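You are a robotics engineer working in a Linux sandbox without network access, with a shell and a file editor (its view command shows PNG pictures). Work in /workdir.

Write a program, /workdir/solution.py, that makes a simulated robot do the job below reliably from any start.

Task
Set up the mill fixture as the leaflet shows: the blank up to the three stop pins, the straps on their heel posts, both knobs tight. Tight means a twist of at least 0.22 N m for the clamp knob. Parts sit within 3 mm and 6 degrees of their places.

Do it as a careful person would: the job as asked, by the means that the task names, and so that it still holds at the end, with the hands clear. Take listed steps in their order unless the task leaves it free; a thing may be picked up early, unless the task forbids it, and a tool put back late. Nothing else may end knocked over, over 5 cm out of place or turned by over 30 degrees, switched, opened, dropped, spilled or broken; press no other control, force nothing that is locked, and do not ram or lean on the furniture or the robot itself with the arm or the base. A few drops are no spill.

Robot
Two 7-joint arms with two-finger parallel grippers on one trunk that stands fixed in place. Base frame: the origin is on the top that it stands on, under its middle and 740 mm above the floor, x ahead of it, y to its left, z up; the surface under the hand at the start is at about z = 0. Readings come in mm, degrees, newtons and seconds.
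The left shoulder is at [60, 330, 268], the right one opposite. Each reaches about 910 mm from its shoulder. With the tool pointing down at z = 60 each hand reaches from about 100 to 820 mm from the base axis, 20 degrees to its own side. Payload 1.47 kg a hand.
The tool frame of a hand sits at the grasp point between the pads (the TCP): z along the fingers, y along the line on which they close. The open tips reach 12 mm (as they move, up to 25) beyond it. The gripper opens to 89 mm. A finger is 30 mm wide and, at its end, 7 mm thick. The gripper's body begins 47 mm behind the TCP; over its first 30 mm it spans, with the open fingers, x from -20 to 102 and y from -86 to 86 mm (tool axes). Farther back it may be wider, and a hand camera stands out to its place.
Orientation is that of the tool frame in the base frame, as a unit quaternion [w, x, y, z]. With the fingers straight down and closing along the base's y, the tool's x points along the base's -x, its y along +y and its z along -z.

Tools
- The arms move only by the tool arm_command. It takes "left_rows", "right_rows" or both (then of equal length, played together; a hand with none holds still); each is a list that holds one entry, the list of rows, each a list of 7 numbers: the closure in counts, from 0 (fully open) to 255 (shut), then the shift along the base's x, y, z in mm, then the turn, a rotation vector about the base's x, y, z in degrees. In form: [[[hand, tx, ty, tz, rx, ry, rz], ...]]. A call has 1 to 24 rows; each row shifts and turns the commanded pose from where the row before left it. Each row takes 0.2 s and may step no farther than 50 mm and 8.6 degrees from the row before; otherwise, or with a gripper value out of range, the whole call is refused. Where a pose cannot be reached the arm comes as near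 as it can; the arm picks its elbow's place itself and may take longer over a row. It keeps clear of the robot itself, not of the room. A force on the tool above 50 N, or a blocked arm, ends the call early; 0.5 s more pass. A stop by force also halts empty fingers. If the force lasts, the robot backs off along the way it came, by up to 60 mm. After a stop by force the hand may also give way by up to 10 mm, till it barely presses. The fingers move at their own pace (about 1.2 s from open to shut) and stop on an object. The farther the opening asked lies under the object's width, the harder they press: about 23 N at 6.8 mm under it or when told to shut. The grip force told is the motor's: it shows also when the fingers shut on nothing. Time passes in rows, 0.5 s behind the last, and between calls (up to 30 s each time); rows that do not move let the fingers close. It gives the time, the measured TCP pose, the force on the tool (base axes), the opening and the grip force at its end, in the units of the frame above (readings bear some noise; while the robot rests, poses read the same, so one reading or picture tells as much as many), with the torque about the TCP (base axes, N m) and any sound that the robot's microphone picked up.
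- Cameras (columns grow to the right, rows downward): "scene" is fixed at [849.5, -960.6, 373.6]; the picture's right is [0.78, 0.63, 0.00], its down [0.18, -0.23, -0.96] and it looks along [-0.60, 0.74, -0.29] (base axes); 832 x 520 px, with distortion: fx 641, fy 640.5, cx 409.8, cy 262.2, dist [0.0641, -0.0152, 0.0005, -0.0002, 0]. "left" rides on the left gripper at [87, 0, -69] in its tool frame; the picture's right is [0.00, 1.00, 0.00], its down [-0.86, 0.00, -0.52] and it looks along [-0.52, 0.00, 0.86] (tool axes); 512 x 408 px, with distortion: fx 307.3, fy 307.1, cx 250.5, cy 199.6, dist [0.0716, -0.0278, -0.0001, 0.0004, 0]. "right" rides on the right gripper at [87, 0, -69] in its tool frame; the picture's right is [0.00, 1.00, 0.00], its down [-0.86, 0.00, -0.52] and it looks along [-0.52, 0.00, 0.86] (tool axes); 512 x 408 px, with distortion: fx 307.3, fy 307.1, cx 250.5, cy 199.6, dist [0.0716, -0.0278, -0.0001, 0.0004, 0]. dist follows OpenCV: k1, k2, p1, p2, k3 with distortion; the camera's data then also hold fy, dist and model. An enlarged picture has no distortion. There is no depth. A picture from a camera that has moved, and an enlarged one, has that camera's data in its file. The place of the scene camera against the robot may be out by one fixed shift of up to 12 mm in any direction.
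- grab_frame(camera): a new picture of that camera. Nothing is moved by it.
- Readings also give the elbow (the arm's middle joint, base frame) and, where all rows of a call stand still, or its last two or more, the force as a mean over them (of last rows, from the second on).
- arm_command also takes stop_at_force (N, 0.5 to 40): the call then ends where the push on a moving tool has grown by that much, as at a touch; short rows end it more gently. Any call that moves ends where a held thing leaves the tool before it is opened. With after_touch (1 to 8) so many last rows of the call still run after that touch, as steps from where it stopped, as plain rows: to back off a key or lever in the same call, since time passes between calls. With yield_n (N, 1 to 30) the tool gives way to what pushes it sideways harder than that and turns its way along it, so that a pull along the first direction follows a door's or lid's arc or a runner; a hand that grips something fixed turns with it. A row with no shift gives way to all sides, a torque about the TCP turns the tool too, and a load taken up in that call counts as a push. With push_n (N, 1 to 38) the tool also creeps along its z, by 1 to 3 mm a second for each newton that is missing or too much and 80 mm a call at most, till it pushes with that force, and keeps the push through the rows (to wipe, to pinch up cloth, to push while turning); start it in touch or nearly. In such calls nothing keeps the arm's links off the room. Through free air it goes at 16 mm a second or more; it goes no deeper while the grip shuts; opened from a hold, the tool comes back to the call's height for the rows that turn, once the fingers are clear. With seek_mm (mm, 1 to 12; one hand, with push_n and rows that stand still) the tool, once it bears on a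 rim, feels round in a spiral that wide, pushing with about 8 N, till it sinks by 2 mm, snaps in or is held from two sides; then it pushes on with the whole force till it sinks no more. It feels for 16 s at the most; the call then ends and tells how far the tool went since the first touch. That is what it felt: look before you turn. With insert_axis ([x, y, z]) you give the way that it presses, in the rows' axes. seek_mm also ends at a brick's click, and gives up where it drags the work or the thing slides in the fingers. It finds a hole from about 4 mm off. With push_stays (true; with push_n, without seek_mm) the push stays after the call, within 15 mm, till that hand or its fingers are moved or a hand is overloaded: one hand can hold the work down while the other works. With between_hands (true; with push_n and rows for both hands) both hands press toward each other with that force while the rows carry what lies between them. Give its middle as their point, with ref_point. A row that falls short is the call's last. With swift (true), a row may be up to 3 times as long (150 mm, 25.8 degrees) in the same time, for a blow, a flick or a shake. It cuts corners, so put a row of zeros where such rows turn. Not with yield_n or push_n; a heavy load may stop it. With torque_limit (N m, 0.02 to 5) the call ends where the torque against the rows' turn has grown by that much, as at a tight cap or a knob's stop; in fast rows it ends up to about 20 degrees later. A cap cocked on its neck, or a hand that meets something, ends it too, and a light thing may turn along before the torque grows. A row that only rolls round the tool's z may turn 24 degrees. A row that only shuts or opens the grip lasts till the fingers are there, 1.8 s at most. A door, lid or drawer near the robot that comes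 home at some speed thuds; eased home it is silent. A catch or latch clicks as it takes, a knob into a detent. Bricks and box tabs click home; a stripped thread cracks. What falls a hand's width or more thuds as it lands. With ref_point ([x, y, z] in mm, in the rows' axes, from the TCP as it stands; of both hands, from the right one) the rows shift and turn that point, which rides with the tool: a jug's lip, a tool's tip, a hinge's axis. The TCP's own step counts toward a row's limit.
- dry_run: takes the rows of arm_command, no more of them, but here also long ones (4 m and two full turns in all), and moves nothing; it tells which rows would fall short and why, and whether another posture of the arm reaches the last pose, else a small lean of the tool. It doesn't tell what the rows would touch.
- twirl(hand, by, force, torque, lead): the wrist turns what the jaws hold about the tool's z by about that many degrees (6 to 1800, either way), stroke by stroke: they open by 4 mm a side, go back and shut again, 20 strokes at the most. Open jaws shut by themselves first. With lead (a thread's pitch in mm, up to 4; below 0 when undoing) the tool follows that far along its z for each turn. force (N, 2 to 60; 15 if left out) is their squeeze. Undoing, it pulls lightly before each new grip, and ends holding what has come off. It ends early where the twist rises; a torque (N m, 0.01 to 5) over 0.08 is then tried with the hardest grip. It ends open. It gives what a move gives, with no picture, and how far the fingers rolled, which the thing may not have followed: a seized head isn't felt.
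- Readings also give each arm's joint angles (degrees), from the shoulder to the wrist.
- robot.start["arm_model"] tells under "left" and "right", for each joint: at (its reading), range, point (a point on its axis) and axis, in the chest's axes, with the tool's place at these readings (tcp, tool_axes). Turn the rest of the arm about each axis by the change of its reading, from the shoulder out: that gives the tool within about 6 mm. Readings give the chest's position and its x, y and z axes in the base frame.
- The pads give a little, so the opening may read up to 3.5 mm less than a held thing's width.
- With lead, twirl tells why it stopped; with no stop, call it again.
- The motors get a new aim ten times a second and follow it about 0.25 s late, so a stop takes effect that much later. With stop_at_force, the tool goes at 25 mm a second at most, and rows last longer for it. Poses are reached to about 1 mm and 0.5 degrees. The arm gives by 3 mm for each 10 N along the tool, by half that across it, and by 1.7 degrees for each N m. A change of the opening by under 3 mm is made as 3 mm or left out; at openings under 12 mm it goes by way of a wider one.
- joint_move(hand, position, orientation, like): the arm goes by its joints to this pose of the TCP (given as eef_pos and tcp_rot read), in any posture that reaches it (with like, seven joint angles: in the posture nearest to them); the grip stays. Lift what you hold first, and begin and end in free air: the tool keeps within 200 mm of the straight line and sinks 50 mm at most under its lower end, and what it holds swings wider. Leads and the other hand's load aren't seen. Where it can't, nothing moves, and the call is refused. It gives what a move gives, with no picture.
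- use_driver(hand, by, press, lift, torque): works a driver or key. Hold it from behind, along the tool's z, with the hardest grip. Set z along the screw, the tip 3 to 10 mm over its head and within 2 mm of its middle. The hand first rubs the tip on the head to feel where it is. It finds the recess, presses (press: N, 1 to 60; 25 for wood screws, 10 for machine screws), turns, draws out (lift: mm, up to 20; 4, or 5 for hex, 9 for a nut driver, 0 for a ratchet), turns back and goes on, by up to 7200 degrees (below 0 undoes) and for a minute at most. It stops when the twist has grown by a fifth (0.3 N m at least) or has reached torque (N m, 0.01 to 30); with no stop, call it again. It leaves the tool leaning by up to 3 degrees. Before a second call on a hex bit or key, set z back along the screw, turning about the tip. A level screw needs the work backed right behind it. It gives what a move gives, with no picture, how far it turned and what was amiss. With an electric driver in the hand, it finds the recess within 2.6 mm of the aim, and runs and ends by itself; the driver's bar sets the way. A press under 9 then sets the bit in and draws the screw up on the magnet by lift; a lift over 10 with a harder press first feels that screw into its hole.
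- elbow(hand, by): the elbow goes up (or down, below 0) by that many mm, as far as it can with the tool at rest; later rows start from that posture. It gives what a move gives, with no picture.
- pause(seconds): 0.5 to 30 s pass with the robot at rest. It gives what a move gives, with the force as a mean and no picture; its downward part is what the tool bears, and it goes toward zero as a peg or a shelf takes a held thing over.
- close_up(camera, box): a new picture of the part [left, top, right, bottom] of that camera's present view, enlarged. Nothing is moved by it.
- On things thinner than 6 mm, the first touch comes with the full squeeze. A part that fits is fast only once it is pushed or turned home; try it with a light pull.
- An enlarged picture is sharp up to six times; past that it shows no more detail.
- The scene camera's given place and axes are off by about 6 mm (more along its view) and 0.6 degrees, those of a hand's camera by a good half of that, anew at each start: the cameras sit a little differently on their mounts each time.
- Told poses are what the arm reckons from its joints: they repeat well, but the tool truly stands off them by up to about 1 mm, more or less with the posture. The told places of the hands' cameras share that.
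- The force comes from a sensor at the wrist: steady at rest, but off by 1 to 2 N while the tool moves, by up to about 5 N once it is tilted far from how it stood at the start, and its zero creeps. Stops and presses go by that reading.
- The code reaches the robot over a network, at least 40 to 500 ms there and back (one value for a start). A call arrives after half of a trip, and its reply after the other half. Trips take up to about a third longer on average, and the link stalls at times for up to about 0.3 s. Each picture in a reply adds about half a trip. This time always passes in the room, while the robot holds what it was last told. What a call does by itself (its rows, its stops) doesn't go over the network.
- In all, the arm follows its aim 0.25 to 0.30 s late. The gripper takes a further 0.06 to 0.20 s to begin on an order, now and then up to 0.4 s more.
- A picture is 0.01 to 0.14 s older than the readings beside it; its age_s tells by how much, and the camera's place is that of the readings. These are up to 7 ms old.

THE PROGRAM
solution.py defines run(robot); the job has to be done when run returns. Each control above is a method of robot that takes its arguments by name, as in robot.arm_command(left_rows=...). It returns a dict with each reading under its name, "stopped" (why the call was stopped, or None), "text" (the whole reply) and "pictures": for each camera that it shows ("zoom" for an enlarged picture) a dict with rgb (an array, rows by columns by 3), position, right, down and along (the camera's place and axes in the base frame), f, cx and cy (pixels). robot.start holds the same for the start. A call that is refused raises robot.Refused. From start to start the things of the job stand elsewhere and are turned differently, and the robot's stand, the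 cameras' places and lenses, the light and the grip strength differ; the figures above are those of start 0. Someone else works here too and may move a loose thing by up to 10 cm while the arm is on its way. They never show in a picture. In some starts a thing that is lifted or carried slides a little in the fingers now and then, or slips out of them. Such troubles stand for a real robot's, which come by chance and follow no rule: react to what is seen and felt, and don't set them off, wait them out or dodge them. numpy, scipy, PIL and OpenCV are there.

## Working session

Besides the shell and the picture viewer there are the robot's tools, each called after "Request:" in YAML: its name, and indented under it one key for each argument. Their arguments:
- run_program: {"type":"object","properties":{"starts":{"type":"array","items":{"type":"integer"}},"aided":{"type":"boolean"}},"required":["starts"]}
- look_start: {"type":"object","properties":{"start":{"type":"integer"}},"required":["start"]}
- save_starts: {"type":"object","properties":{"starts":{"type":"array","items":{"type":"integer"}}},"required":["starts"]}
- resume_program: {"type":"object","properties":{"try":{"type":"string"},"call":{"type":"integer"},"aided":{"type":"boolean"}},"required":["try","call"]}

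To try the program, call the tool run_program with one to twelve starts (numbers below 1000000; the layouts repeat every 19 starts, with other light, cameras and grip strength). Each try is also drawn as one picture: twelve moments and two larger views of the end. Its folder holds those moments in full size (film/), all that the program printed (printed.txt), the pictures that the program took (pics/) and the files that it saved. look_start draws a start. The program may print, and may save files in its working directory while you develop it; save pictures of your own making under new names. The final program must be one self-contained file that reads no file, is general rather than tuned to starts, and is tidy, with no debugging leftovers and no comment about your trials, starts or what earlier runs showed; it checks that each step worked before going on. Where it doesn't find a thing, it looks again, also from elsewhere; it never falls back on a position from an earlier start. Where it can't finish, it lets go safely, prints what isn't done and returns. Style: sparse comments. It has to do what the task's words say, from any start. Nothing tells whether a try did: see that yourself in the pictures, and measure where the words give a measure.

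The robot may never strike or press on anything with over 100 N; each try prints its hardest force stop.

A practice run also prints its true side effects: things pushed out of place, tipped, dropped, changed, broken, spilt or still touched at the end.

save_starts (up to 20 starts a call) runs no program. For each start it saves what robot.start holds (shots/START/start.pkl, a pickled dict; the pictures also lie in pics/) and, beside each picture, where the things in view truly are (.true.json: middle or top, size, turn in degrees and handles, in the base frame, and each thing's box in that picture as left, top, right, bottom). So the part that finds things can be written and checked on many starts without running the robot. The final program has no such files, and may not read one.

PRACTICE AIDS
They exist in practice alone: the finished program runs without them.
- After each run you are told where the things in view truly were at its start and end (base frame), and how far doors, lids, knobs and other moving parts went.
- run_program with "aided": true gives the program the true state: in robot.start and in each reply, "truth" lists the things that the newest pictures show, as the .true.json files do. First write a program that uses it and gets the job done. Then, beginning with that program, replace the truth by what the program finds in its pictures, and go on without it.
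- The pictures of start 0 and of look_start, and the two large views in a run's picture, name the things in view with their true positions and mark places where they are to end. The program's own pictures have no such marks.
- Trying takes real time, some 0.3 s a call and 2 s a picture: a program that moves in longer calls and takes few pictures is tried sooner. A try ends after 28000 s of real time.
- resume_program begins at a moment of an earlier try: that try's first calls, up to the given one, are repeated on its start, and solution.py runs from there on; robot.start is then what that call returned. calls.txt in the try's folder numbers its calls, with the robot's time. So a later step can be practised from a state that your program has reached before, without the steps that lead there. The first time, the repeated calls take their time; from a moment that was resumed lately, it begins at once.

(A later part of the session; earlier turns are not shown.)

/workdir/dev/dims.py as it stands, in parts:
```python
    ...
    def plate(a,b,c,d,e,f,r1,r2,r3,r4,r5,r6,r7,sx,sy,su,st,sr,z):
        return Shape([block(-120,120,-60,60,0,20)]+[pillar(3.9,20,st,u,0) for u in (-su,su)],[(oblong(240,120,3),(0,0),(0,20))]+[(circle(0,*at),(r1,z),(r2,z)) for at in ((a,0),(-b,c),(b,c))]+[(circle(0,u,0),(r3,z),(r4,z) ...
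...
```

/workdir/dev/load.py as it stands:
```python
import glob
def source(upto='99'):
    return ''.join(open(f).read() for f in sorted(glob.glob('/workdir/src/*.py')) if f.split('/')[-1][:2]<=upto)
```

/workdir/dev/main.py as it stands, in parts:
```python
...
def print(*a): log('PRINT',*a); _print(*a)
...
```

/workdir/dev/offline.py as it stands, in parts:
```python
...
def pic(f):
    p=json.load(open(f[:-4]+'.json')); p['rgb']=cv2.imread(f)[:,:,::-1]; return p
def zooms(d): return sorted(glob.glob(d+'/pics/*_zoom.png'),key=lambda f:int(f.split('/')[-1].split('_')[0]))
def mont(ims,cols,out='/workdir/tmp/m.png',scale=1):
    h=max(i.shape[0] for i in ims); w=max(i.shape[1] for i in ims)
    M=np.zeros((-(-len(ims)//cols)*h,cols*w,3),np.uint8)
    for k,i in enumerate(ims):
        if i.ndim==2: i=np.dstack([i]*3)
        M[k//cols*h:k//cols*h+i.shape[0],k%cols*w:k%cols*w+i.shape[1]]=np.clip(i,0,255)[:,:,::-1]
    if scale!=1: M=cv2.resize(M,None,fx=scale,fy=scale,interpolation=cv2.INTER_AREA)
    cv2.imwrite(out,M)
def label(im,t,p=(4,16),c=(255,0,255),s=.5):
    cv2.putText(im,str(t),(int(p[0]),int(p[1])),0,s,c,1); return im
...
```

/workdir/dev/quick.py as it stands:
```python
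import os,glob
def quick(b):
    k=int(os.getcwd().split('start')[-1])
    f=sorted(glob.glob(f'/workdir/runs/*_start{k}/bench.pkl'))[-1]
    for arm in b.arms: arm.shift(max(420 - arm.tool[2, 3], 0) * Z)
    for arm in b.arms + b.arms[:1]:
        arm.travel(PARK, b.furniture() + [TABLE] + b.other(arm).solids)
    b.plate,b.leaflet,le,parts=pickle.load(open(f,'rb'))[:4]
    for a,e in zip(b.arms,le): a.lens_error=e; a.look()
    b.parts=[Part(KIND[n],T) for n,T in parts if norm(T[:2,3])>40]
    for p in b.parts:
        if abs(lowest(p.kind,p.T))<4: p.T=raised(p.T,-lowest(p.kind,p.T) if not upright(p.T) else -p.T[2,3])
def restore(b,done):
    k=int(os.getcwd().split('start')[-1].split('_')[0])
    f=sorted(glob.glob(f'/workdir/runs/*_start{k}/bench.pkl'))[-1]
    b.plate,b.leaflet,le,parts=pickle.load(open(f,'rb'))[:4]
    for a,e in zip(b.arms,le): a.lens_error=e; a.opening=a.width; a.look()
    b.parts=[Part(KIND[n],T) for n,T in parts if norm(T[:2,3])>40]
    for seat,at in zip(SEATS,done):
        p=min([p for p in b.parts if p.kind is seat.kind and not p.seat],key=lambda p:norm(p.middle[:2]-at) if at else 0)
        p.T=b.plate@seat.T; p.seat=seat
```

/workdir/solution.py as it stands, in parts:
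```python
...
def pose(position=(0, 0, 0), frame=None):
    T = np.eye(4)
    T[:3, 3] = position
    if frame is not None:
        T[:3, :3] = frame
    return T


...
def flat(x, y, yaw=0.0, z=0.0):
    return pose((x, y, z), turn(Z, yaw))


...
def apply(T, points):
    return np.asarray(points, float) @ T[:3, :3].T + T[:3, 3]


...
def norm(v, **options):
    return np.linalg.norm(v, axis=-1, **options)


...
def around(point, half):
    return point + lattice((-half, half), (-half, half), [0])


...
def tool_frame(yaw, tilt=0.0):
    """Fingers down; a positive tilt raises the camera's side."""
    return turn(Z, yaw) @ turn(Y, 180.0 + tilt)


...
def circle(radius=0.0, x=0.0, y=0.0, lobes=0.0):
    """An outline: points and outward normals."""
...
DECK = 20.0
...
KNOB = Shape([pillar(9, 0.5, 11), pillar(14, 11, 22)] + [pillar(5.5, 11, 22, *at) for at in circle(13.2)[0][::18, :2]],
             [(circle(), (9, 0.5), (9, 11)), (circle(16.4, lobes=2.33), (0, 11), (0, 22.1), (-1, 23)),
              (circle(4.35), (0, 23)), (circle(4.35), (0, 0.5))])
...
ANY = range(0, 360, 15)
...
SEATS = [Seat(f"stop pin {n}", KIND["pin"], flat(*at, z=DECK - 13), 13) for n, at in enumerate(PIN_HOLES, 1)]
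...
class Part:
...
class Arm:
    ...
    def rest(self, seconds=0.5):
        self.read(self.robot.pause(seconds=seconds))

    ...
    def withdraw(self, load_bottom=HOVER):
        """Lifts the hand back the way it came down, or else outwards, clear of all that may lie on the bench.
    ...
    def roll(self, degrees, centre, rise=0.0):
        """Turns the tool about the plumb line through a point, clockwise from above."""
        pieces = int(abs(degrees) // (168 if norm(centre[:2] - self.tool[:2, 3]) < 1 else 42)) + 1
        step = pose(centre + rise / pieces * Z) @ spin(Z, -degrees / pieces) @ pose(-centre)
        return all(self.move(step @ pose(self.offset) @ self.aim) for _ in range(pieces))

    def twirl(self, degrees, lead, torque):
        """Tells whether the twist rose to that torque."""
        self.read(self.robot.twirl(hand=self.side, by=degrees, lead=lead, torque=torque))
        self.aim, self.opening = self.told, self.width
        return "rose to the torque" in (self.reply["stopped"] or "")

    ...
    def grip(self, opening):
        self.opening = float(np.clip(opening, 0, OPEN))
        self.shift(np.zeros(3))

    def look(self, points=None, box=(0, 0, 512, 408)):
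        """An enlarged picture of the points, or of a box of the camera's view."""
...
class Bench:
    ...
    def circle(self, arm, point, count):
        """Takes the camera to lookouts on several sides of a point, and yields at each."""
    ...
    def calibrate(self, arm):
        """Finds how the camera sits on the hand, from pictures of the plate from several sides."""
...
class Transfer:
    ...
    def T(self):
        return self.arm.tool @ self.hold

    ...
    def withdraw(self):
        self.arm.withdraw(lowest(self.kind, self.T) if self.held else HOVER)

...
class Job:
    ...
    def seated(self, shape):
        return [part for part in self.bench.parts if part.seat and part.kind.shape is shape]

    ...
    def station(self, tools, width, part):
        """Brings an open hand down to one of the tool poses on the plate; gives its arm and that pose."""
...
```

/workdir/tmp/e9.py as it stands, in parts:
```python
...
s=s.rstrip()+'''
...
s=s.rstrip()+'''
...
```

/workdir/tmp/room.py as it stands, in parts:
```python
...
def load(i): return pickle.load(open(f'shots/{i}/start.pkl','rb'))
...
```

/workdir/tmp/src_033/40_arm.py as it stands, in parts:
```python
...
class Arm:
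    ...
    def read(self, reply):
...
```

View /workdir/tmp/m.png

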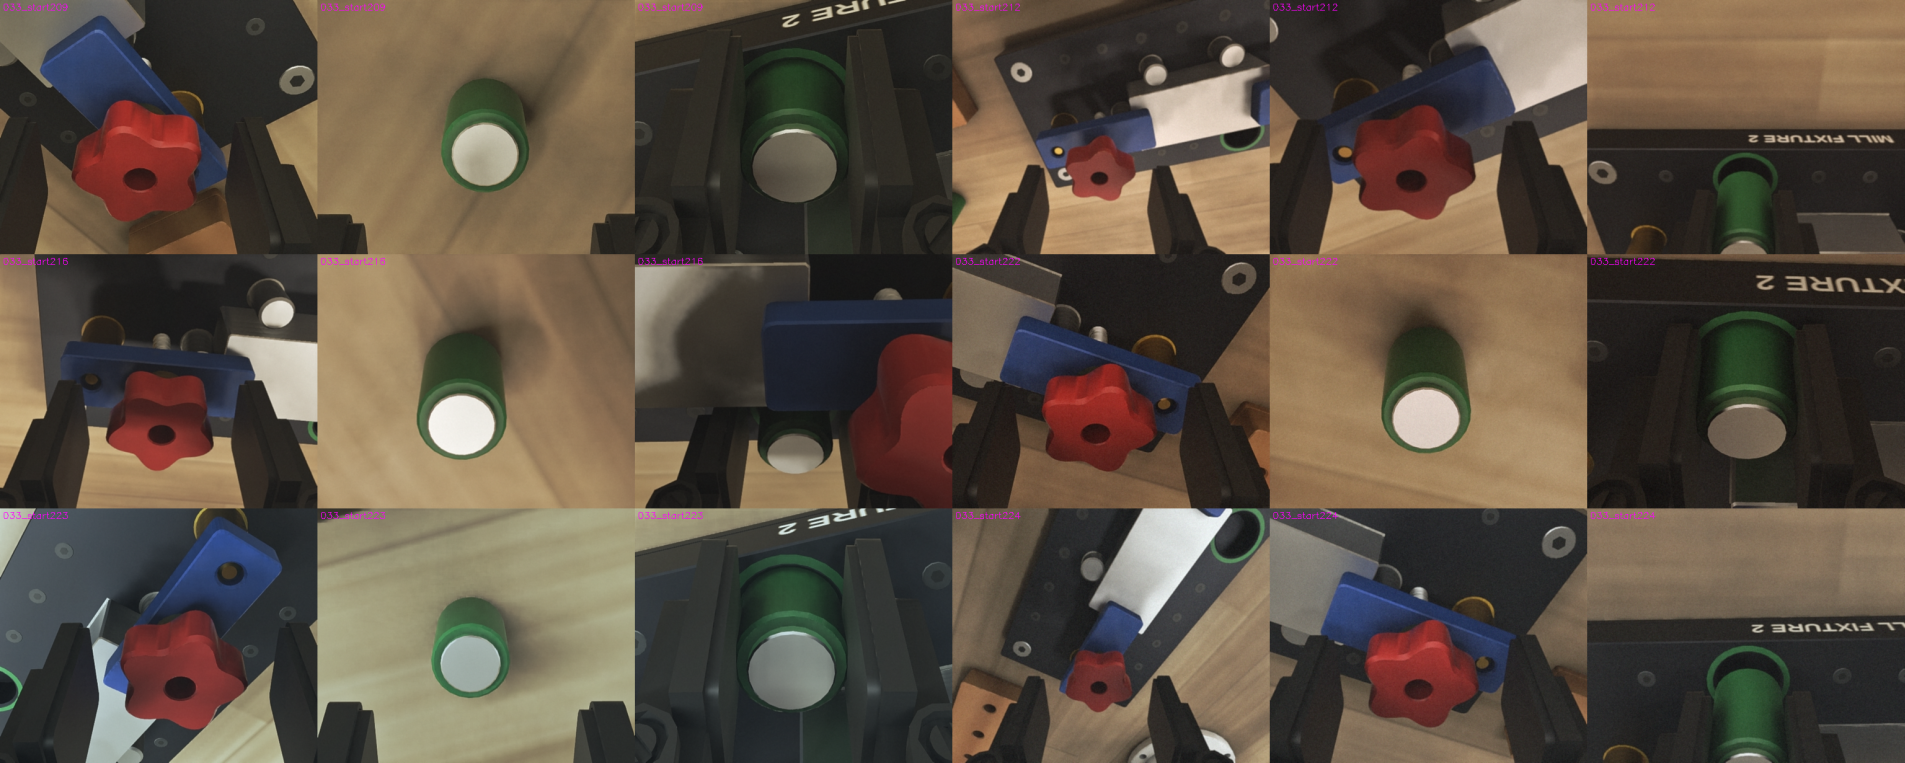

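```bash
cd /workdir; n=$(ls runs/033_start223/pics/*_zoom.png | wc -l); echo $n; python3 - <<EOF
exec(open('/workdir/dev/offline.py').read())
z=zooms('/workdir/runs/033_start223')
mont([label(np.ascontiguousarray(pic(z[i])['rgb']),len(z)+i+1) for i in range(-40,-8)],8,scale=.45)
EOF
grep -n -B12 -A3 "joint_move" runs/033_start223/calls.txt | awk -F'[ :-]' '{print}' | sed -n 1,1p; python3 - <<'EOF'
L=[l.split() for l in open('/workdir/runs/033_start223/calls.txt')]
print([(a[0],a[1],b[1],b[3]) for a,b in zip(L,L[1:]) if float(b[1])-float(a[1])>15])
EOF
```

```text
142
1-1 1.6 s arm_command
[('104', '174.5', '202.0', 'arm_command'), ('212', '415.5', '431.0', 'arm_command'), ('451', '879.7', '899.3', 'twirl'), ('458', '909.2', '929.1', 'twirl'), ('462', '933.6', '963.0', 'twirl'), ('476', '993.0', '1022.1', 'twirl'), ('483', '1030.8', '1059.5', 'twirl'), ('490', '1070.2', '1098.5', 'twirl'), ('565', '1230.5', '1259.3', 'twirl'), ('572', '1270.0', '1290.3', 'twirl'), ('579', '1301.2', '1321.0', 'twirl'), ('586', '1331.5', '1351.5', 'twirl'), ('593', '1361.3', '1381.3', 'twirl'), ('600', '1390.3', '1410.3', 'twirl'), ('607', '1418.6', '1447.7', 'twirl'), ('651', '1542.1', '1560.3', 'arm_command')]
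```

View /workdir/tmp/m.png

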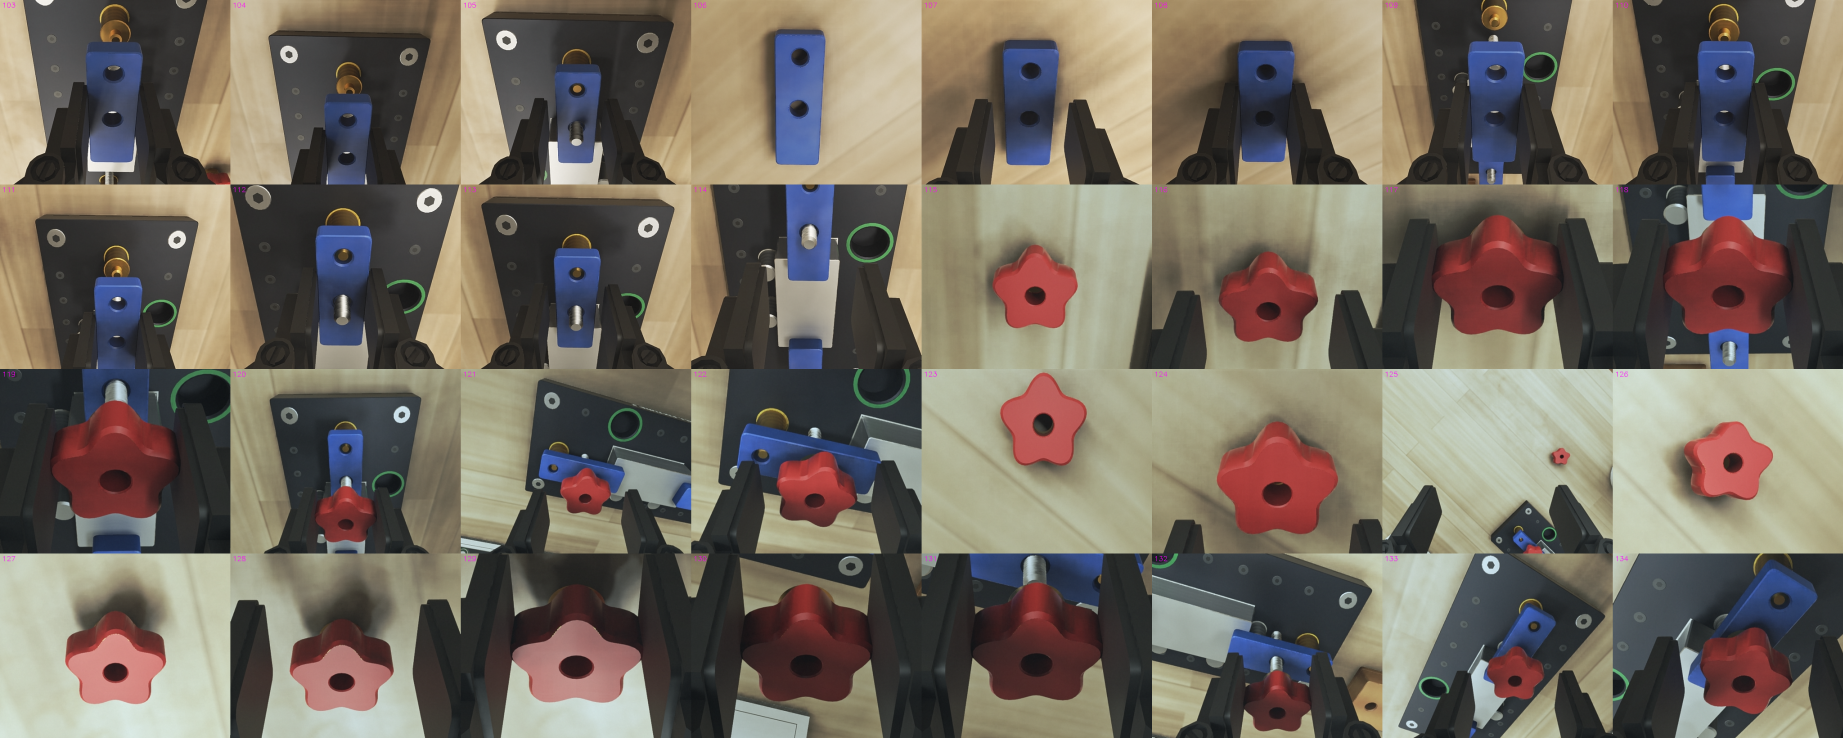

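Request:
run_program:
  starts: [210,211,213,214,217,218]

```text
start 210: the program ran to its end; ended at 1670 s after 740 calls; force stops 0; side effects: none; picture: runs/034_start210/film.png
truly, at the start (base frame, mm): stop pin middle [651.0, 370.0, 16.0], turned 120.0 degrees; stop pin middle [352.0, 547.0, 16.0], turned -52.0 degrees; stop pin middle [677.0, 387.0, 16.0], turned -129.0 degrees; heel post middle [598.0, 514.0, 23.0], turned 149.0 degrees; heel post middle [530.0, 231.0, 23.0], turned -37.0 degrees; aluminium blank middle [679.0, 273.0, 13.0], turned -65.0 degrees; strap clamp middle [379.0, 78.0, 5.0], turned 20.0 degrees; strap clamp middle [76.0, 92.0, 5.0], turned -133.0 degrees; height puck middle [566.0, 253.0, 19.0], turned 103.0 degrees; clamp knob middle [175.0, 43.0, 12.0], turned -74.0 degrees; clamp knob middle [88.0, -87.0, 12.0], turned -107.0 degrees; fixture leaflet middle [513.0, -23.0, 133.0], turned -133.0 degrees; pin rack middle [564.0, 369.0, 11.0], turned -135.0 degrees
truly, at the end (base frame, mm): stop pin middle [349.0, 186.0, 23.0], turned 112.0 degrees; stop pin middle [379.0, 254.0, 23.0], turned 141.0 degrees; stop pin middle [380.0, 217.0, 23.0], turned 112.0 degrees; heel post middle [410.0, 285.0, 30.0], turned 179.0 degrees; heel post middle [281.0, 156.0, 30.0], turned -37.0 degrees; aluminium blank middle [346.0, 221.0, 33.0], turned -135.0 degrees; strap clamp middle [392.0, 268.0, 50.0], turned 45.0 degrees; strap clamp middle [299.0, 174.0, 50.0], turned -135.0 degrees; height puck middle [290.0, 225.0, 23.0], turned -122.0 degrees; clamp knob middle [300.0, 174.0, 66.0], turned -77.0 degrees; clamp knob middle [392.0, 266.0, 66.0], turned -13.0 degrees; fixture leaflet middle [513.0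, -23.0, 133.0], turned -133.0 degrees; pin rack middle [564.0, 369.0, 11.0], turned -135.0 degrees; spares carton middle [161.0, -486.0, 30.0], turned -137.0 degrees
strap 1: the strap has slid in the fingers
strap 2: the strap has slid in the fingers
knob 1: the knob is no longer there
knob 1: the knob is no longer there
The fixture is set up.

start 211: the program ran to its end; ended at 1632 s after 785 calls; force stops 0; side effects: none; picture: runs/034_start211/film.png
truly, at the start (base frame, mm): stop pin middle [597.0, 465.0, 16.0], turned 173.0 degrees; stop pin middle [493.0, 562.0, 16.0], turned 123.0 degrees; stop pin middle [537.0, 323.0, 25.0], turned -103.0 degrees; heel post middle [251.0, 359.0, 23.0], turned -6.0 degrees; heel post middle [369.0, 54.0, 23.0], turned 128.0 degrees; aluminium blank middle [708.0, 358.0, 13.0], turned 16.0 degrees; strap clamp middle [472.0, 130.0, 5.0], turned -26.0 degrees; strap clamp middle [78.0, 64.0, 5.0], turned -147.0 degrees; height puck middle [583.0, 544.0, 19.0], turned -126.0 degrees; clamp knob middle [167.0, 5.0, 12.0], turned 22.0 degrees; clamp knob middle [242.0, -19.0, 12.0], turned 171.0 degrees; fixture leaflet middle [605.0, 36.0, 133.0], turned -134.0 degrees; pin rack middle [567.0, 352.0, 11.0], turned -137.0 degrees
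truly, at the end (base frame, mm): stop pin middle [379.0, 254.0, 23.0], turned 22.0 degrees; stop pin middle [349.0, 186.0, 23.0], turned -112.0 degrees; stop pin middle [380.0, 217.0, 23.0], turned -45.0 degrees; heel post middle [281.0, 156.0, 30.0], turned -36.0 degrees; heel post middle [410.0, 285.0, 30.0], turned -141.0 degrees; aluminium blank middle [346.0, 221.0, 33.0], turned 45.0 degrees; strap clamp middle [392.0, 268.0, 50.0], turned 45.0 degrees; strap clamp middle [298.0, 173.0, 50.0], turned -135.0 degrees; height puck middle [290.0, 225.0, 23.0], turned 81.0 degrees; clamp knob middle [392.0, 266.0, 66.0], turned -8.0 degrees; clamp knob middle [299.0, 176.0, 66.0], turned 121.0 degrees; fixture leaflet middle [605.0, 36.0, 133.0], turned -134.0 degrees; pin rack middle [567.0, 351.0, 11.0], turned -137.0 degrees
stop pin 2: the pin is not in the fingers
blank: the blank has slid in the fingers
height puck: the puck is not in the fingers
The fixture is set up.

start 213: the program ran to its end; ended at 1337 s after 602 calls; force stops 0; side effects: none; picture: runs/034_start213/film.png
truly, at the start (base frame, mm): stop pin middle [808.0, 432.0, 16.0], turned 8.0 degrees; stop pin middle [635.0, 247.0, 16.0], turned 8.0 degrees; stop pin middle [452.0, 110.0, 16.0], turned 0.0 degrees; heel post middle [336.0, 78.0, 23.0], turned -21.0 degrees; heel post middle [510.0, 146.0, 23.0], turned 44.0 degrees; aluminium blank middle [466.0, 571.0, 13.0], turned -81.0 degrees; strap clamp middle [243.0, 53.0, 5.0], turned -135.0 degrees; strap clamp middle [83.0, 92.0, 5.0], turned -10.0 degrees; height puck middle [296.0, 270.0, 19.0], turned -165.0 degrees; clamp knob middle [306.0, 10.0, 12.0], turned -94.0 degrees; clamp knob middle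 [194.0, 119.0, 12.0], turned 132.0 degrees; fixture leaflet middle [512.0, -36.0, 133.0], turned -133.0 degrees; pin rack middle [635.0, 369.0, 11.0], turned -135.0 degrees
truly, at the end (base frame, mm): stop pin middle [420.0, 186.0, 23.0], turned -157.0 degrees; stop pin middle [449.0, 254.0, 23.0], turned -112.0 degrees; stop pin middle [451.0, 217.0, 23.0], turned -38.0 degrees; heel post middle [480.0, 285.0, 30.0], turned 69.0 degrees; heel post middle [351.0, 156.0, 30.0], turned 151.0 degrees; aluminium blank middle [417.0, 221.0, 33.0], turned -135.0 degrees; strap clamp middle [463.0, 267.0, 50.0], turned 45.0 degrees; strap clamp middle [369.0, 174.0, 50.0], turned -135.0 degrees; height puck middle [361.0, 225.0, 23.0], turned -105.0 degrees; clamp knob middle [371.0, 174.0, 66.0], turned -79.0 degrees; clamp knob middle [460.0, 267.0, 66.0], turned 142.0 degrees; fixture leaflet middle [512.0, -36.0, 133.0], turned -133.0 degrees; pin rack middle [635.0, 369.0, 11.0], turned -135.0 degrees
The fixture is set up.

start 214: the program ran to its end; ended at 1363 s after 637 calls; force stops 0; side effects: none; picture: runs/034_start214/film.png
truly, at the start (base frame, mm): stop pin middle [241.0, -67.0, 16.0], turned 172.0 degrees; stop pin middle [421.0, -4.0, 16.0], turned 160.0 degrees; stop pin middle [188.0, -103.0, 16.0], turned 115.0 degrees; heel post middle [537.0, -103.0, 23.0], turned -53.0 degrees; heel post middle [311.0, 88.0, 23.0], turned -161.0 degrees; aluminium blank middle [359.0, -359.0, 13.0], turned 85.0 degrees; strap clamp middle [643.0, -289.0, 5.0], turned -119.0 degrees; strap clamp middle [606.0, -201.0, 5.0], turned -28.0 degrees; height puck middle [462.0, -72.0, 19.0], turned -30.0 degrees; clamp knob middle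 [412.0, -100.0, 12.0], turned 115.0 degrees; clamp knob middle [508.0, -519.0, 12.0], turned 40.0 degrees; fixture leaflet middle [625.0, -4.0, 133.0], turned -46.0 degrees; pin rack middle [267.0, -1.0, 11.0], turned -45.0 degrees
truly, at the end (base frame, mm): stop pin middle [420.0, -185.0, 23.0], turned -158.0 degrees; stop pin middle [451.0, -217.0, 23.0], turned 112.0 degrees; stop pin middle [382.0, -187.0, 23.0], turned 144.0 degrees; heel post middle [480.0, -285.0, 30.0], turned 7.0 degrees; heel post middle [352.0, -156.0, 30.0], turned -86.0 degrees; aluminium blank middle [416.0, -220.0, 33.0], turned 135.0 degrees; strap clamp middle [370.0, -174.0, 50.0], turned 135.0 degrees; strap clamp middle [462.0, -267.0, 50.0], turned -45.0 degrees; height puck middle [412.0, -276.0, 23.0], turned -164.0 degrees; clamp knob middle [462.0, -266.0, 66.0], turned 12.0 degrees; clamp knob middle [371.0, -174.0, 66.0], turned 84.0 degrees; fixture leaflet middle [625.0, -4.0, 133.0], turned -46.0 degrees; pin rack middle [267.0, -1.0, 11.0], turned -45.0 degrees; reel of wire middle [232.0, 472.0, 22.0], turned -35.0 degrees
strap 2: the strap is no longer there
knob 1: the knob has slid in the fingers
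The fixture is set up.

start 217: the program ran to its end; ended at 1217 s after 647 calls; force stops 0; side effects: none; picture: runs/034_start217/film.png
truly, at the start (base frame, mm): stop pin middle [636.0, 221.0, 16.0], turned 155.0 degrees; stop pin middle [453.0, 66.0, 16.0], turned -95.0 degrees; stop pin middle [392.0, 337.0, 16.0], turned 157.0 degrees; heel post middle [709.0, 552.0, 23.0], turned -12.0 degrees; heel post middle [710.0, 336.0, 23.0], turned 62.0 degrees; aluminium blank middle [554.0, 429.0, 13.0], turned 173.0 degrees; strap clamp middle [151.0, -104.0, 5.0], turned -12.0 degrees; strap clamp middle [349.0, 16.0, 5.0], turned -58.0 degrees; height puck middle [475.0, 537.0, 19.0], turned 137.0 degrees; clamp knob middle [190.0, 269.0, 12.0], turned -7.0 degrees; clamp knob middle [244.0, 114.0, 12.0], turned -134.0 degrees; fixture leaflet middle [568.0, -30.0, 133.0], turned -135.0 degrees; pin rack middle [635.0, 369.0, 11.0], turned -135.0 degrees
truly, at the end (base frame, mm): stop pin middle [449.0, 254.0, 23.0], turned 36.0 degrees; stop pin middle [420.0, 186.0, 23.0], turned 158.0 degrees; heel post middle [352.0, 156.0, 30.0], turned -161.0 degrees; heel post middle [480.0, 285.0, 30.0], turned 108.0 degrees; aluminium blank middle [417.0, 220.0, 33.0], turned -135.0 degrees; strap clamp middle [370.0, 174.0, 50.0], turned -135.0 degrees; strap clamp middle [462.0, 267.0, 50.0], turned 45.0 degrees; height puck middle [361.0, 225.0, 23.0], turned -118.0 degrees; clamp knob middle [460.0, 267.0, 66.0], turned 139.0 degrees; clamp knob middle [369.0, 175.0, 66.0], turned -160.0 degrees; fixture leaflet middle [568.0, -30.0, 133.0], turned -135.0 degrees; pin rack middle [635.0, 369.0, 11.0], turned -135.0 degrees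; spares carton middle [232.0, -486.0, 30.0], turned -137.0 degrees
knob 2: the knob cannot be brought to its place
The fixture is set up.

start 218: the program ran to its end; ended at 1282 s after 644 calls; force stops 0; side effects: none; picture: runs/034_start218/film.png
truly, at the start (base frame, mm): stop pin middle [477.0, 442.0, 16.0], turned -174.0 degrees; stop pin middle [684.0, 296.0, 16.0], turned -120.0 degrees; stop pin middle [495.0, 358.0, 16.0], turned 68.0 degrees; heel post middle [317.0, 361.0, 23.0], turned 125.0 degrees; heel post middle [454.0, 110.0, 23.0], turned -87.0 degrees; aluminium blank middle [416.0, 39.0, 13.0], turned 12.0 degrees; strap clamp middle [276.0, 251.0, 5.0], turned 173.0 degrees; strap clamp middle [131.0, 29.0, 5.0], turned 104.0 degrees; height puck middle [367.0, 387.0, 19.0], turned -73.0 degrees; clamp knob middle [190.0, -80.0, 12.0], turned 114.0 degrees; clamp knob middle [54.0, -108.0, 12.0], turned 21.0 degrees; fixture leaflet middle [591.0, -47.0, 133.0], turned -129.0 degrees; pin rack middle [564.0, 298.0, 11.0], turned -135.0 degrees
truly, at the end (base frame, mm): stop pin middle [379.0, 184.0, 23.0], turned 45.0 degrees; stop pin middle [380.0, 146.0, 23.0], turned 135.0 degrees; stop pin middle [349.0, 115.0, 23.0], turned 68.0 degrees; heel post middle [281.0, 86.0, 30.0], turned 94.0 degrees; heel post middle [409.0, 214.0, 30.0], turned -87.0 degrees; aluminium blank middle [346.0, 150.0, 33.0], turned 45.0 degrees; strap clamp middle [391.0, 196.0, 50.0], turned 45.0 degrees; strap clamp middle [299.0, 103.0, 50.0], turned -135.0 degrees; height puck middle [290.0, 154.0, 23.0], turned -73.0 degrees; clamp knob middle [299.0, 106.0, 66.0], turned 138.0 degrees; clamp knob middle [392.0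, 195.0, 66.0], turned -6.0 degrees; fixture leaflet middle [591.0, -47.0, 133.0], turned -129.0 degrees; pin rack middle [564.0, 298.0, 11.0], turned -135.0 degrees
knob 2: the knob has slid in the fingers
The fixture is set up.
```

```bash
cd /workdir; cmp solution.py tmp/clean_033.py && cmp solution.py runs/034_start210/solution.py && echo same; cat > tmp/endcheck.py <<'EOF'
import numpy as np
# true end places as told: pins, posts, blank (x y yaw), straps (x y yaw), puck, knobs
E={209:([(420,-256),(451,-287),(382,-258)],[(480,-356),(352,-227)],(416,-290,135),[(462,-338,-45),(370,-245,135)],(411,-346),[(460,-337),(371,-245)]),
212:([(451,217),(420,186),(449,254)],[(480,285),(352,156)],(417,221,-135),[(463,267,45),(370,175,-135)],(360,225),[(372,175),(462,265)]),
216:([(449,254),(451,217),(420,186)],[(480,285),(352,156)],(417,220,45),[(462,267,45),(370,174,-135)],(361,225),[(461,265),(372,175)]),
222:([(266,28),(266,72),(238,98)],[(238,141),(238,-41)],(239,51,-90),[(238,117,90),(238,-17,-90)],(196,14),[(237,114),(238,-15)]),
223:([(310,-146),(241,-116)],[(210,-86),(339,-214)],(274,-149,-45),[(322,-197,-45),(228,-103,136)],(270,-205),[(320,-194),(230,-104)]),
224:([(266,172),(238,198),(266,128)],[(238,241),(238,59)],(239,151,-90),[(238,216,90),(238,83,-90)],(196,114),[(239,85),(237,214)]),
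210:([(349,186),(379,254),(380,217)],[(410,285),(281,156)],(346,221,-135),[(392,268,45),(299,174,-135)],(290,225),[(300,174),(392,266)]),
211:([(379,254),(349,186),(380,217)],[(281,156),(410,285)],(346,221,45),[(392,268,45),(298,173,-135)],(290,225),[(392,266),(299,176)]),
213:([(420,186),(449,254),(451,217)],[(480,285),(351,156)],(417,221,-135),[(463,267,45),(369,174,-135)],(361,225),[(371,174),(460,267)]),
214:([(420,-185),(451,-217),(382,-187)],[(480,-285),(352,-156)],(416,-220,135),[(370,-174,135),(462,-267,-45)],(412,-276),[(462,-266),(371,-174)]),
217:([(449,254),(420,186)],[(352,156),(480,285)],(417,220,-135),[(370,174,-135),(462,267,45)],(361,225),[(460,267),(369,175)]),
218:([(379,184),(380,146),(349,115)],[(281,86),(409,214)],(346,150,45),[(391,196,45),(299,103,-135)],(290,154),[(299,106),(392,195)])}
S=[[(-47.3,0),(-22,27.3),(22,27.3)],[(-91,0),(91,0)],[(-.3,.3)],[(-66,0),(66,0)],[(36,-42)],[(-64,0),(64,0)]]
for k,(pins,posts,blank,straps,puck,knobs) in E.items():
    a,b=np.array(posts,float); o=(a+b)/2; u=(b-a)/np.linalg.norm(b-a)
    if (np.array(puck)-o)@u<0: u=-u
    R=np.array([u,[-u[1],u[0]]]); yaw=np.degrees(np.arctan2(u[1],u[0]))
    miss=[max(np.linalg.norm(R@(np.array(p[:2])-o)-np.array(s),axis=1).min() for p in g) for g,s in zip((pins,posts,[blank],straps,[puck],knobs),S)]
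    print(k,np.round(miss,1),'yaw',max(round(abs((p[2]-yaw+90)%180-90),1) for p in [blank]+straps))
EOF
python3 tmp/endcheck.py; tail -3 runs/034_start217/calls.txt; grep -h "text twirl" runs/030*/log.txt | grep -i "rose" | cut -c1-520 | head -3; grep -h "stopped twirl" runs/030*/log.txt | cut -c1-220
```

```text
same
209 [0.9 0.1 1.1 0.6 0.8 1.1] yaw 0.2
212 [0.4 0.1 0.8 1.4 1.  1.3] yaw 0.2
216 [0.4 0.1 0.8 0.6 0.5 1.1] yaw 0.2
222 [0.7 0.  1.  1.  0.  1. ] yaw 0.0
223 [0.7 0.1 0.8 0.8 0.5 1.3] yaw 0.8
224 [0.7 0.  1.  1.  0.  1.4] yaw 0.0
210 [0.4 0.2 0.5 0.8 0.4 1.3] yaw 0.0
211 [0.4 0.2 0.5 1.2 0.4 1.5] yaw 0.0
213 [0.8 0.2 1.2 0.8 0.7 1.5] yaw 0.0
214 [0.7 0.1 0.1 0.6 0.6 1.1] yaw 0.2
217 [0.4 0.1 0.8 0.6 0.5 1.9] yaw 0.2
218 [0.8 0.5 0.6 0.9 0.3 1.8] yaw 0.0
645 1214.8 s arm_command
646 1215.8 s arm_command
647 1216.6 s arm_command
[563 z137 t1036 r944]   text twirl left_mean force: [-0.8, -1.1, 0.05] | left_gripper_width: 33.5 | right_mean force: [0.35, -0.01, -0.21] | right_gripper_width: 53.6 | fingers rolled: 17.0 | strokes: 2 | stopped: the twist at the wrist rose to the torque asked for
[666 z145 t1300 r1170]   text twirl left_mean force: [-0.25, -1.02, 0.27] | left_gripper_width: 33.5 | right_mean force: [-0.03, -0.03, -0.4] | right_gripper_width: 53.6 | fingers rolled: 1.0 | strokes: 2 | stopped: the twist at the wrist rose to the torque asked for
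[560 z132 t1031 r940]   text twirl left_mean force: [0.77, 0.77, 0.27] | left_gripper_width: 33.6 | right_mean force: [-0.07, -0.01, -0.75] | right_gripper_width: 53.5 | fingers rolled: 1.0 | strokes: 2 | stopped: the twist at the wrist rose to the torque asked for
[563 z137 t1036 r944]   stopped twirl the twist at the wrist rose to the torque asked for
[666 z145 t1300 r1170]   stopped twirl the twist at the wrist rose to the torque asked for
[560 z132 t1031 r940]   stopped twirl the twist at the wrist rose to the torque asked for
[705 z150 t1415 r1263]   stopped twirl the twist at the wrist rose to the torque asked for
[616 z147 t1075 r995]   stopped twirl the twist at the wrist rose to the torque asked for
[714 z155 t1375 r1261]   stopped twirl the twist at the wrist rose to the torque asked for
[746 z152 t1506 r1362]   stopped twirl the twist at the wrist rose to the torque asked for
[842 z160 t1828 r1634]   stopped twirl the twist at the wrist rose to the torque asked for
```

View /workdir/runs/034_start217/film.png

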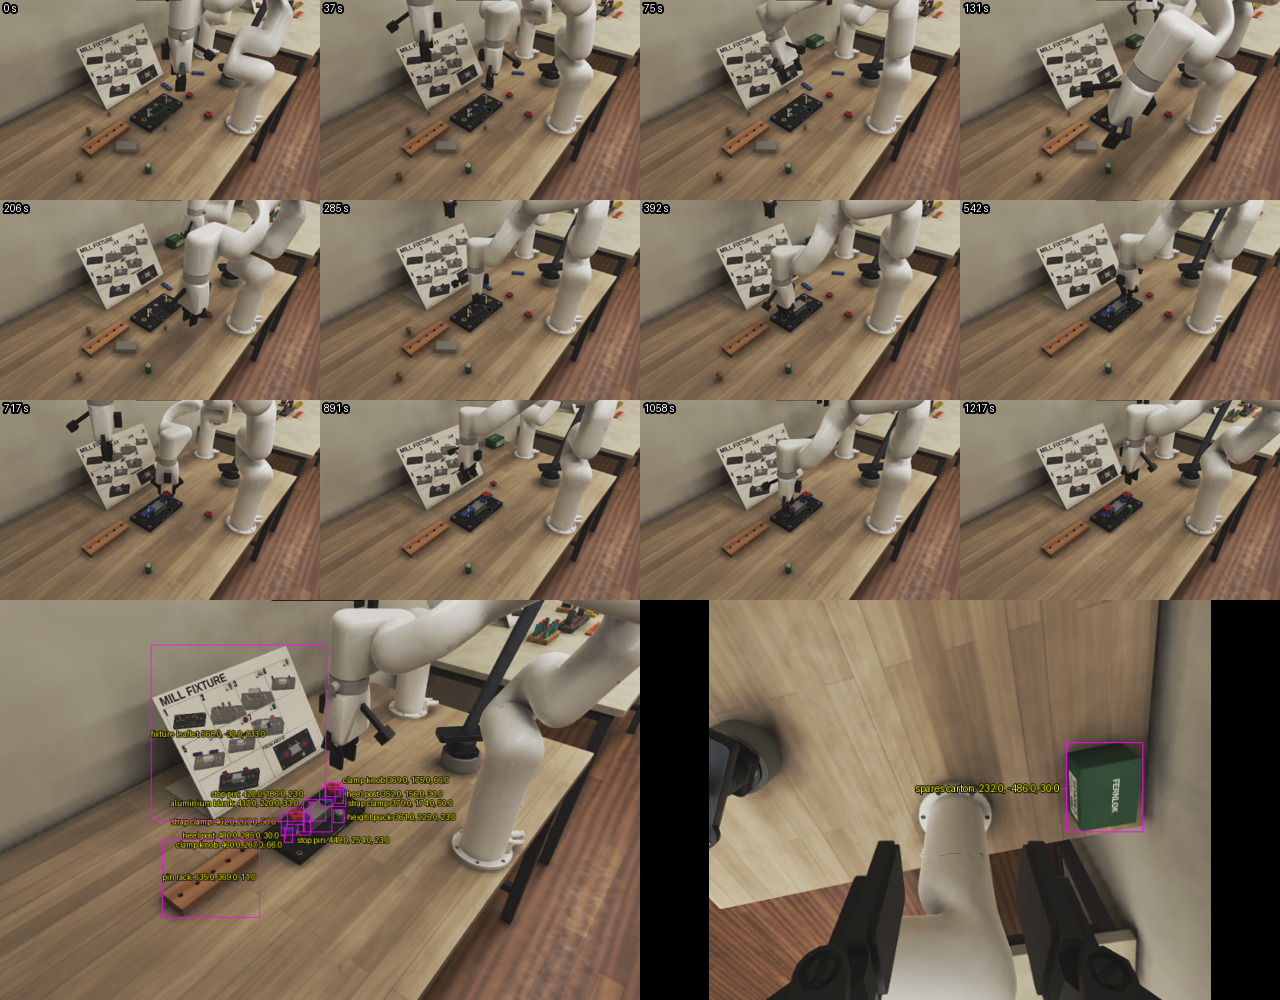

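```bash
cd /workdir; ls runs/*_start65/bench.pkl runs/*_start8/bench.pkl 2>/dev/null | tail -2; cat > dev/measure.py <<'EOF'
exec(open('/workdir/dev/main.py').read())
def _work2(self):
    b=self.bench
    b.plate,b.leaflet=pickle.load(open(sorted(glob.glob('/workdir/runs/*_start8/bench.pkl'))[-1],'rb'))[:2]
    b.plate=flat(416,220.5,-135)
    for a in b.arms: a.opening=a.width; a.look()
    for seat in SEATS:
        p=Part(seat.kind,b.plate@seat.T); p.seat=seat; b.parts.append(p)
    for arm in b.arms:
        try: b.calibrate(arm)
        except Trouble as e: print(e)
    arm=b.arms[0]
    for n,_ in enumerate(b.circle(arm,apply(b.plate,DECK*Z),2)):
        cv2.imwrite(f'above{n}.png',arm.look(around(apply(b.plate,DECK*Z),95)).rgb[:,:,::-1].astype(np.uint8))
    for knob in self.seated(KNOB):
        tools=np.array([pose(knob.seat.T[:3,3]+36*Z,tool_frame(yaw)) for yaw in ANY])
        arm,tool=self.station(tools,50,knob)
        arm.twirl(12,0,0.1); arm.rest(); m0=arm.moment[2]; arm.grip(0); arm.rest(); out=[]
        for k in range(40):
            arm.roll(0.4,arm.tool[:3,3]); arm.rest(); out.append(round(abs(arm.moment[2]-m0),2))
            if out[-1]>0.26: break
        print(knob.seat.name,'twist by 0.4 degree steps',out)
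        arm.grip(50); arm.withdraw()
    self.done={s.name for s in SEATS}
Job.work=_work2
EOF
echo "exec(open('/workdir/dev/measure.py').read())" > solution.py
```

```text
runs/009_start8/bench.pkl
runs/024_start65/bench.pkl
```

Request:
resume_program:
  try: "034_start217"
  call: 647

```text
start 217: the program ran to its end; ended at 1406 s after 141 calls; force stops 0; side effects: none; picture: runs/035_start217/film.png
truly, at the start (base frame, mm): stop pin middle [636.0, 221.0, 16.0], turned 155.0 degrees; stop pin middle [453.0, 66.0, 16.0], turned -95.0 degrees; stop pin middle [392.0, 337.0, 16.0], turned 157.0 degrees; heel post middle [709.0, 552.0, 23.0], turned -12.0 degrees; heel post middle [710.0, 336.0, 23.0], turned 62.0 degrees; aluminium blank middle [554.0, 429.0, 13.0], turned 173.0 degrees; strap clamp middle [151.0, -104.0, 5.0], turned -12.0 degrees; strap clamp middle [349.0, 16.0, 5.0], turned -58.0 degrees; height puck middle [475.0, 537.0, 19.0], turned 137.0 degrees; clamp knob middle [190.0, 269.0, 12.0], turned -7.0 degrees; clamp knob middle [244.0, 114.0, 12.0], turned -134.0 degrees; fixture leaflet middle [568.0, -30.0, 133.0], turned -135.0 degrees; pin rack middle [635.0, 369.0, 11.0], turned -135.0 degrees
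truly, at the end (base frame, mm): stop pin middle [449.0, 254.0, 23.0], turned 36.0 degrees; stop pin middle [451.0, 217.0, 23.0], turned -68.0 degrees; stop pin middle [420.0, 186.0, 23.0], turned 158.0 degrees; heel post middle [352.0, 156.0, 30.0], turned -161.0 degrees; heel post middle [480.0, 285.0, 30.0], turned 108.0 degrees; aluminium blank middle [417.0, 220.0, 33.0], turned -135.0 degrees; strap clamp middle [370.0, 174.0, 50.0], turned -135.0 degrees; strap clamp middle [462.0, 267.0, 50.0], turned 45.0 degrees; height puck middle [361.0, 225.0, 23.0], turned -118.0 degrees; clamp knob middle [460.0, 267.0, 66.0], turned 138.0 degrees; clamp knob middle [369.0, 175.0, 66.0], turned -165.0 degrees; pin rack middle [635.0, 369.0, 11.0], turned -135.0 degrees; fixture leaflet middle [568.0, -30.0, 133.0], turned -135.0 degrees; spares carton middle [232.0, -486.0, 30.0], turned -137.0 degrees
knob 1 twist by 0.4 degree steps [np.float64(0.21), np.float64(0.19), np.float64(0.18), np.float64(0.15), np.float64(0.17), np.float64(0.13), np.float64(0.18), np.float64(0.19), np.float64(0.2), np.float64(0.25), np.float64(0.13), np.float64(0.26), np.float64(0.18), np.float64(0.17), np.float64(0.22), np.float64(0.21), np.float64(0.12), np.float64(0.29)]
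knob 2 twist by 0.4 degree steps [np.float64(0.13), np.float64(0.13), np.float64(0.21), np.float64(0.24), np.float64(0.13), np.float64(0.22), np.float64(0.24), np.float64(0.16), np.float64(0.28)]
The fixture is set up.
```

```bash
cd /workdir; cp tmp/clean_033.py solution.py; cmp solution.py runs/034_start210/solution.py && echo restored; ls runs | tail -2; ls runs/035*
```

```text
restored
034_start218
035_start217
above0.png
above1.png
calls.txt
film
film.png
log.txt
pics
printed.txt
solution.py
```

```bash
cd /workdir && cmp solution.py tmp/clean_033.py && echo same && ls runs/035_start217 && cat runs/035_start217/printed.txt | tail -80 && cat dev/measure.py
```

```text
same
above0.png
above1.png
calls.txt
film
film.png
log.txt
pics
printed.txt
solution.py
knob 1 twist by 0.4 degree steps [np.float64(0.21), np.float64(0.19), np.float64(0.18), np.float64(0.15), np.float64(0.17), np.float64(0.13), np.float64(0.18), np.float64(0.19), np.float64(0.2), np.float64(0.25), np.float64(0.13), np.float64(0.26), np.float64(0.18), np.float64(0.17), np.float64(0.22), np.float64(0.21), np.float64(0.12), np.float64(0.29)]
knob 2 twist by 0.4 degree steps [np.float64(0.13), np.float64(0.13), np.float64(0.21), np.float64(0.24), np.float64(0.13), np.float64(0.22), np.float64(0.24), np.float64(0.16), np.float64(0.28)]
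The fixture is set up.
exec(open('/workdir/dev/main.py').read())
def _work2(self):
    b=self.bench
    b.plate,b.leaflet=pickle.load(open(sorted(glob.glob('/workdir/runs/*_start8/bench.pkl'))[-1],'rb'))[:2]
    b.plate=flat(416,220.5,-135)
    for a in b.arms: a.opening=a.width; a.look()
    for seat in SEATS:
        p=Part(seat.kind,b.plate@seat.T); p.seat=seat; b.parts.append(p)
    for arm in b.arms:
        try: b.calibrate(arm)
        except Trouble as e: print(e)
    arm=b.arms[0]
    for n,_ in enumerate(b.circle(arm,apply(b.plate,DECK*Z),2)):
        cv2.imwrite(f'above{n}.png',arm.look(around(apply(b.plate,DECK*Z),95)).rgb[:,:,::-1].astype(np.uint8))
    for knob in self.seated(KNOB):
        tools=np.array([pose(knob.seat.T[:3,3]+36*Z,tool_frame(yaw)) for yaw in ANY])
        arm,tool=self.station(tools,50,knob)
        arm.twirl(12,0,0.1); arm.rest(); m0=arm.moment[2]; arm.grip(0); arm.rest(); out=[]
        for k in range(40):
            arm.roll(0.4,arm.tool[:3,3]); arm.rest(); out.append(round(abs(arm.moment[2]-m0),2))
            if out[-1]>0.26: break
        print(knob.seat.name,'twist by 0.4 degree steps',out)
        arm.grip(50); arm.withdraw()
    self.done={s.name for s in SEATS}
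Job.work=_work2
```

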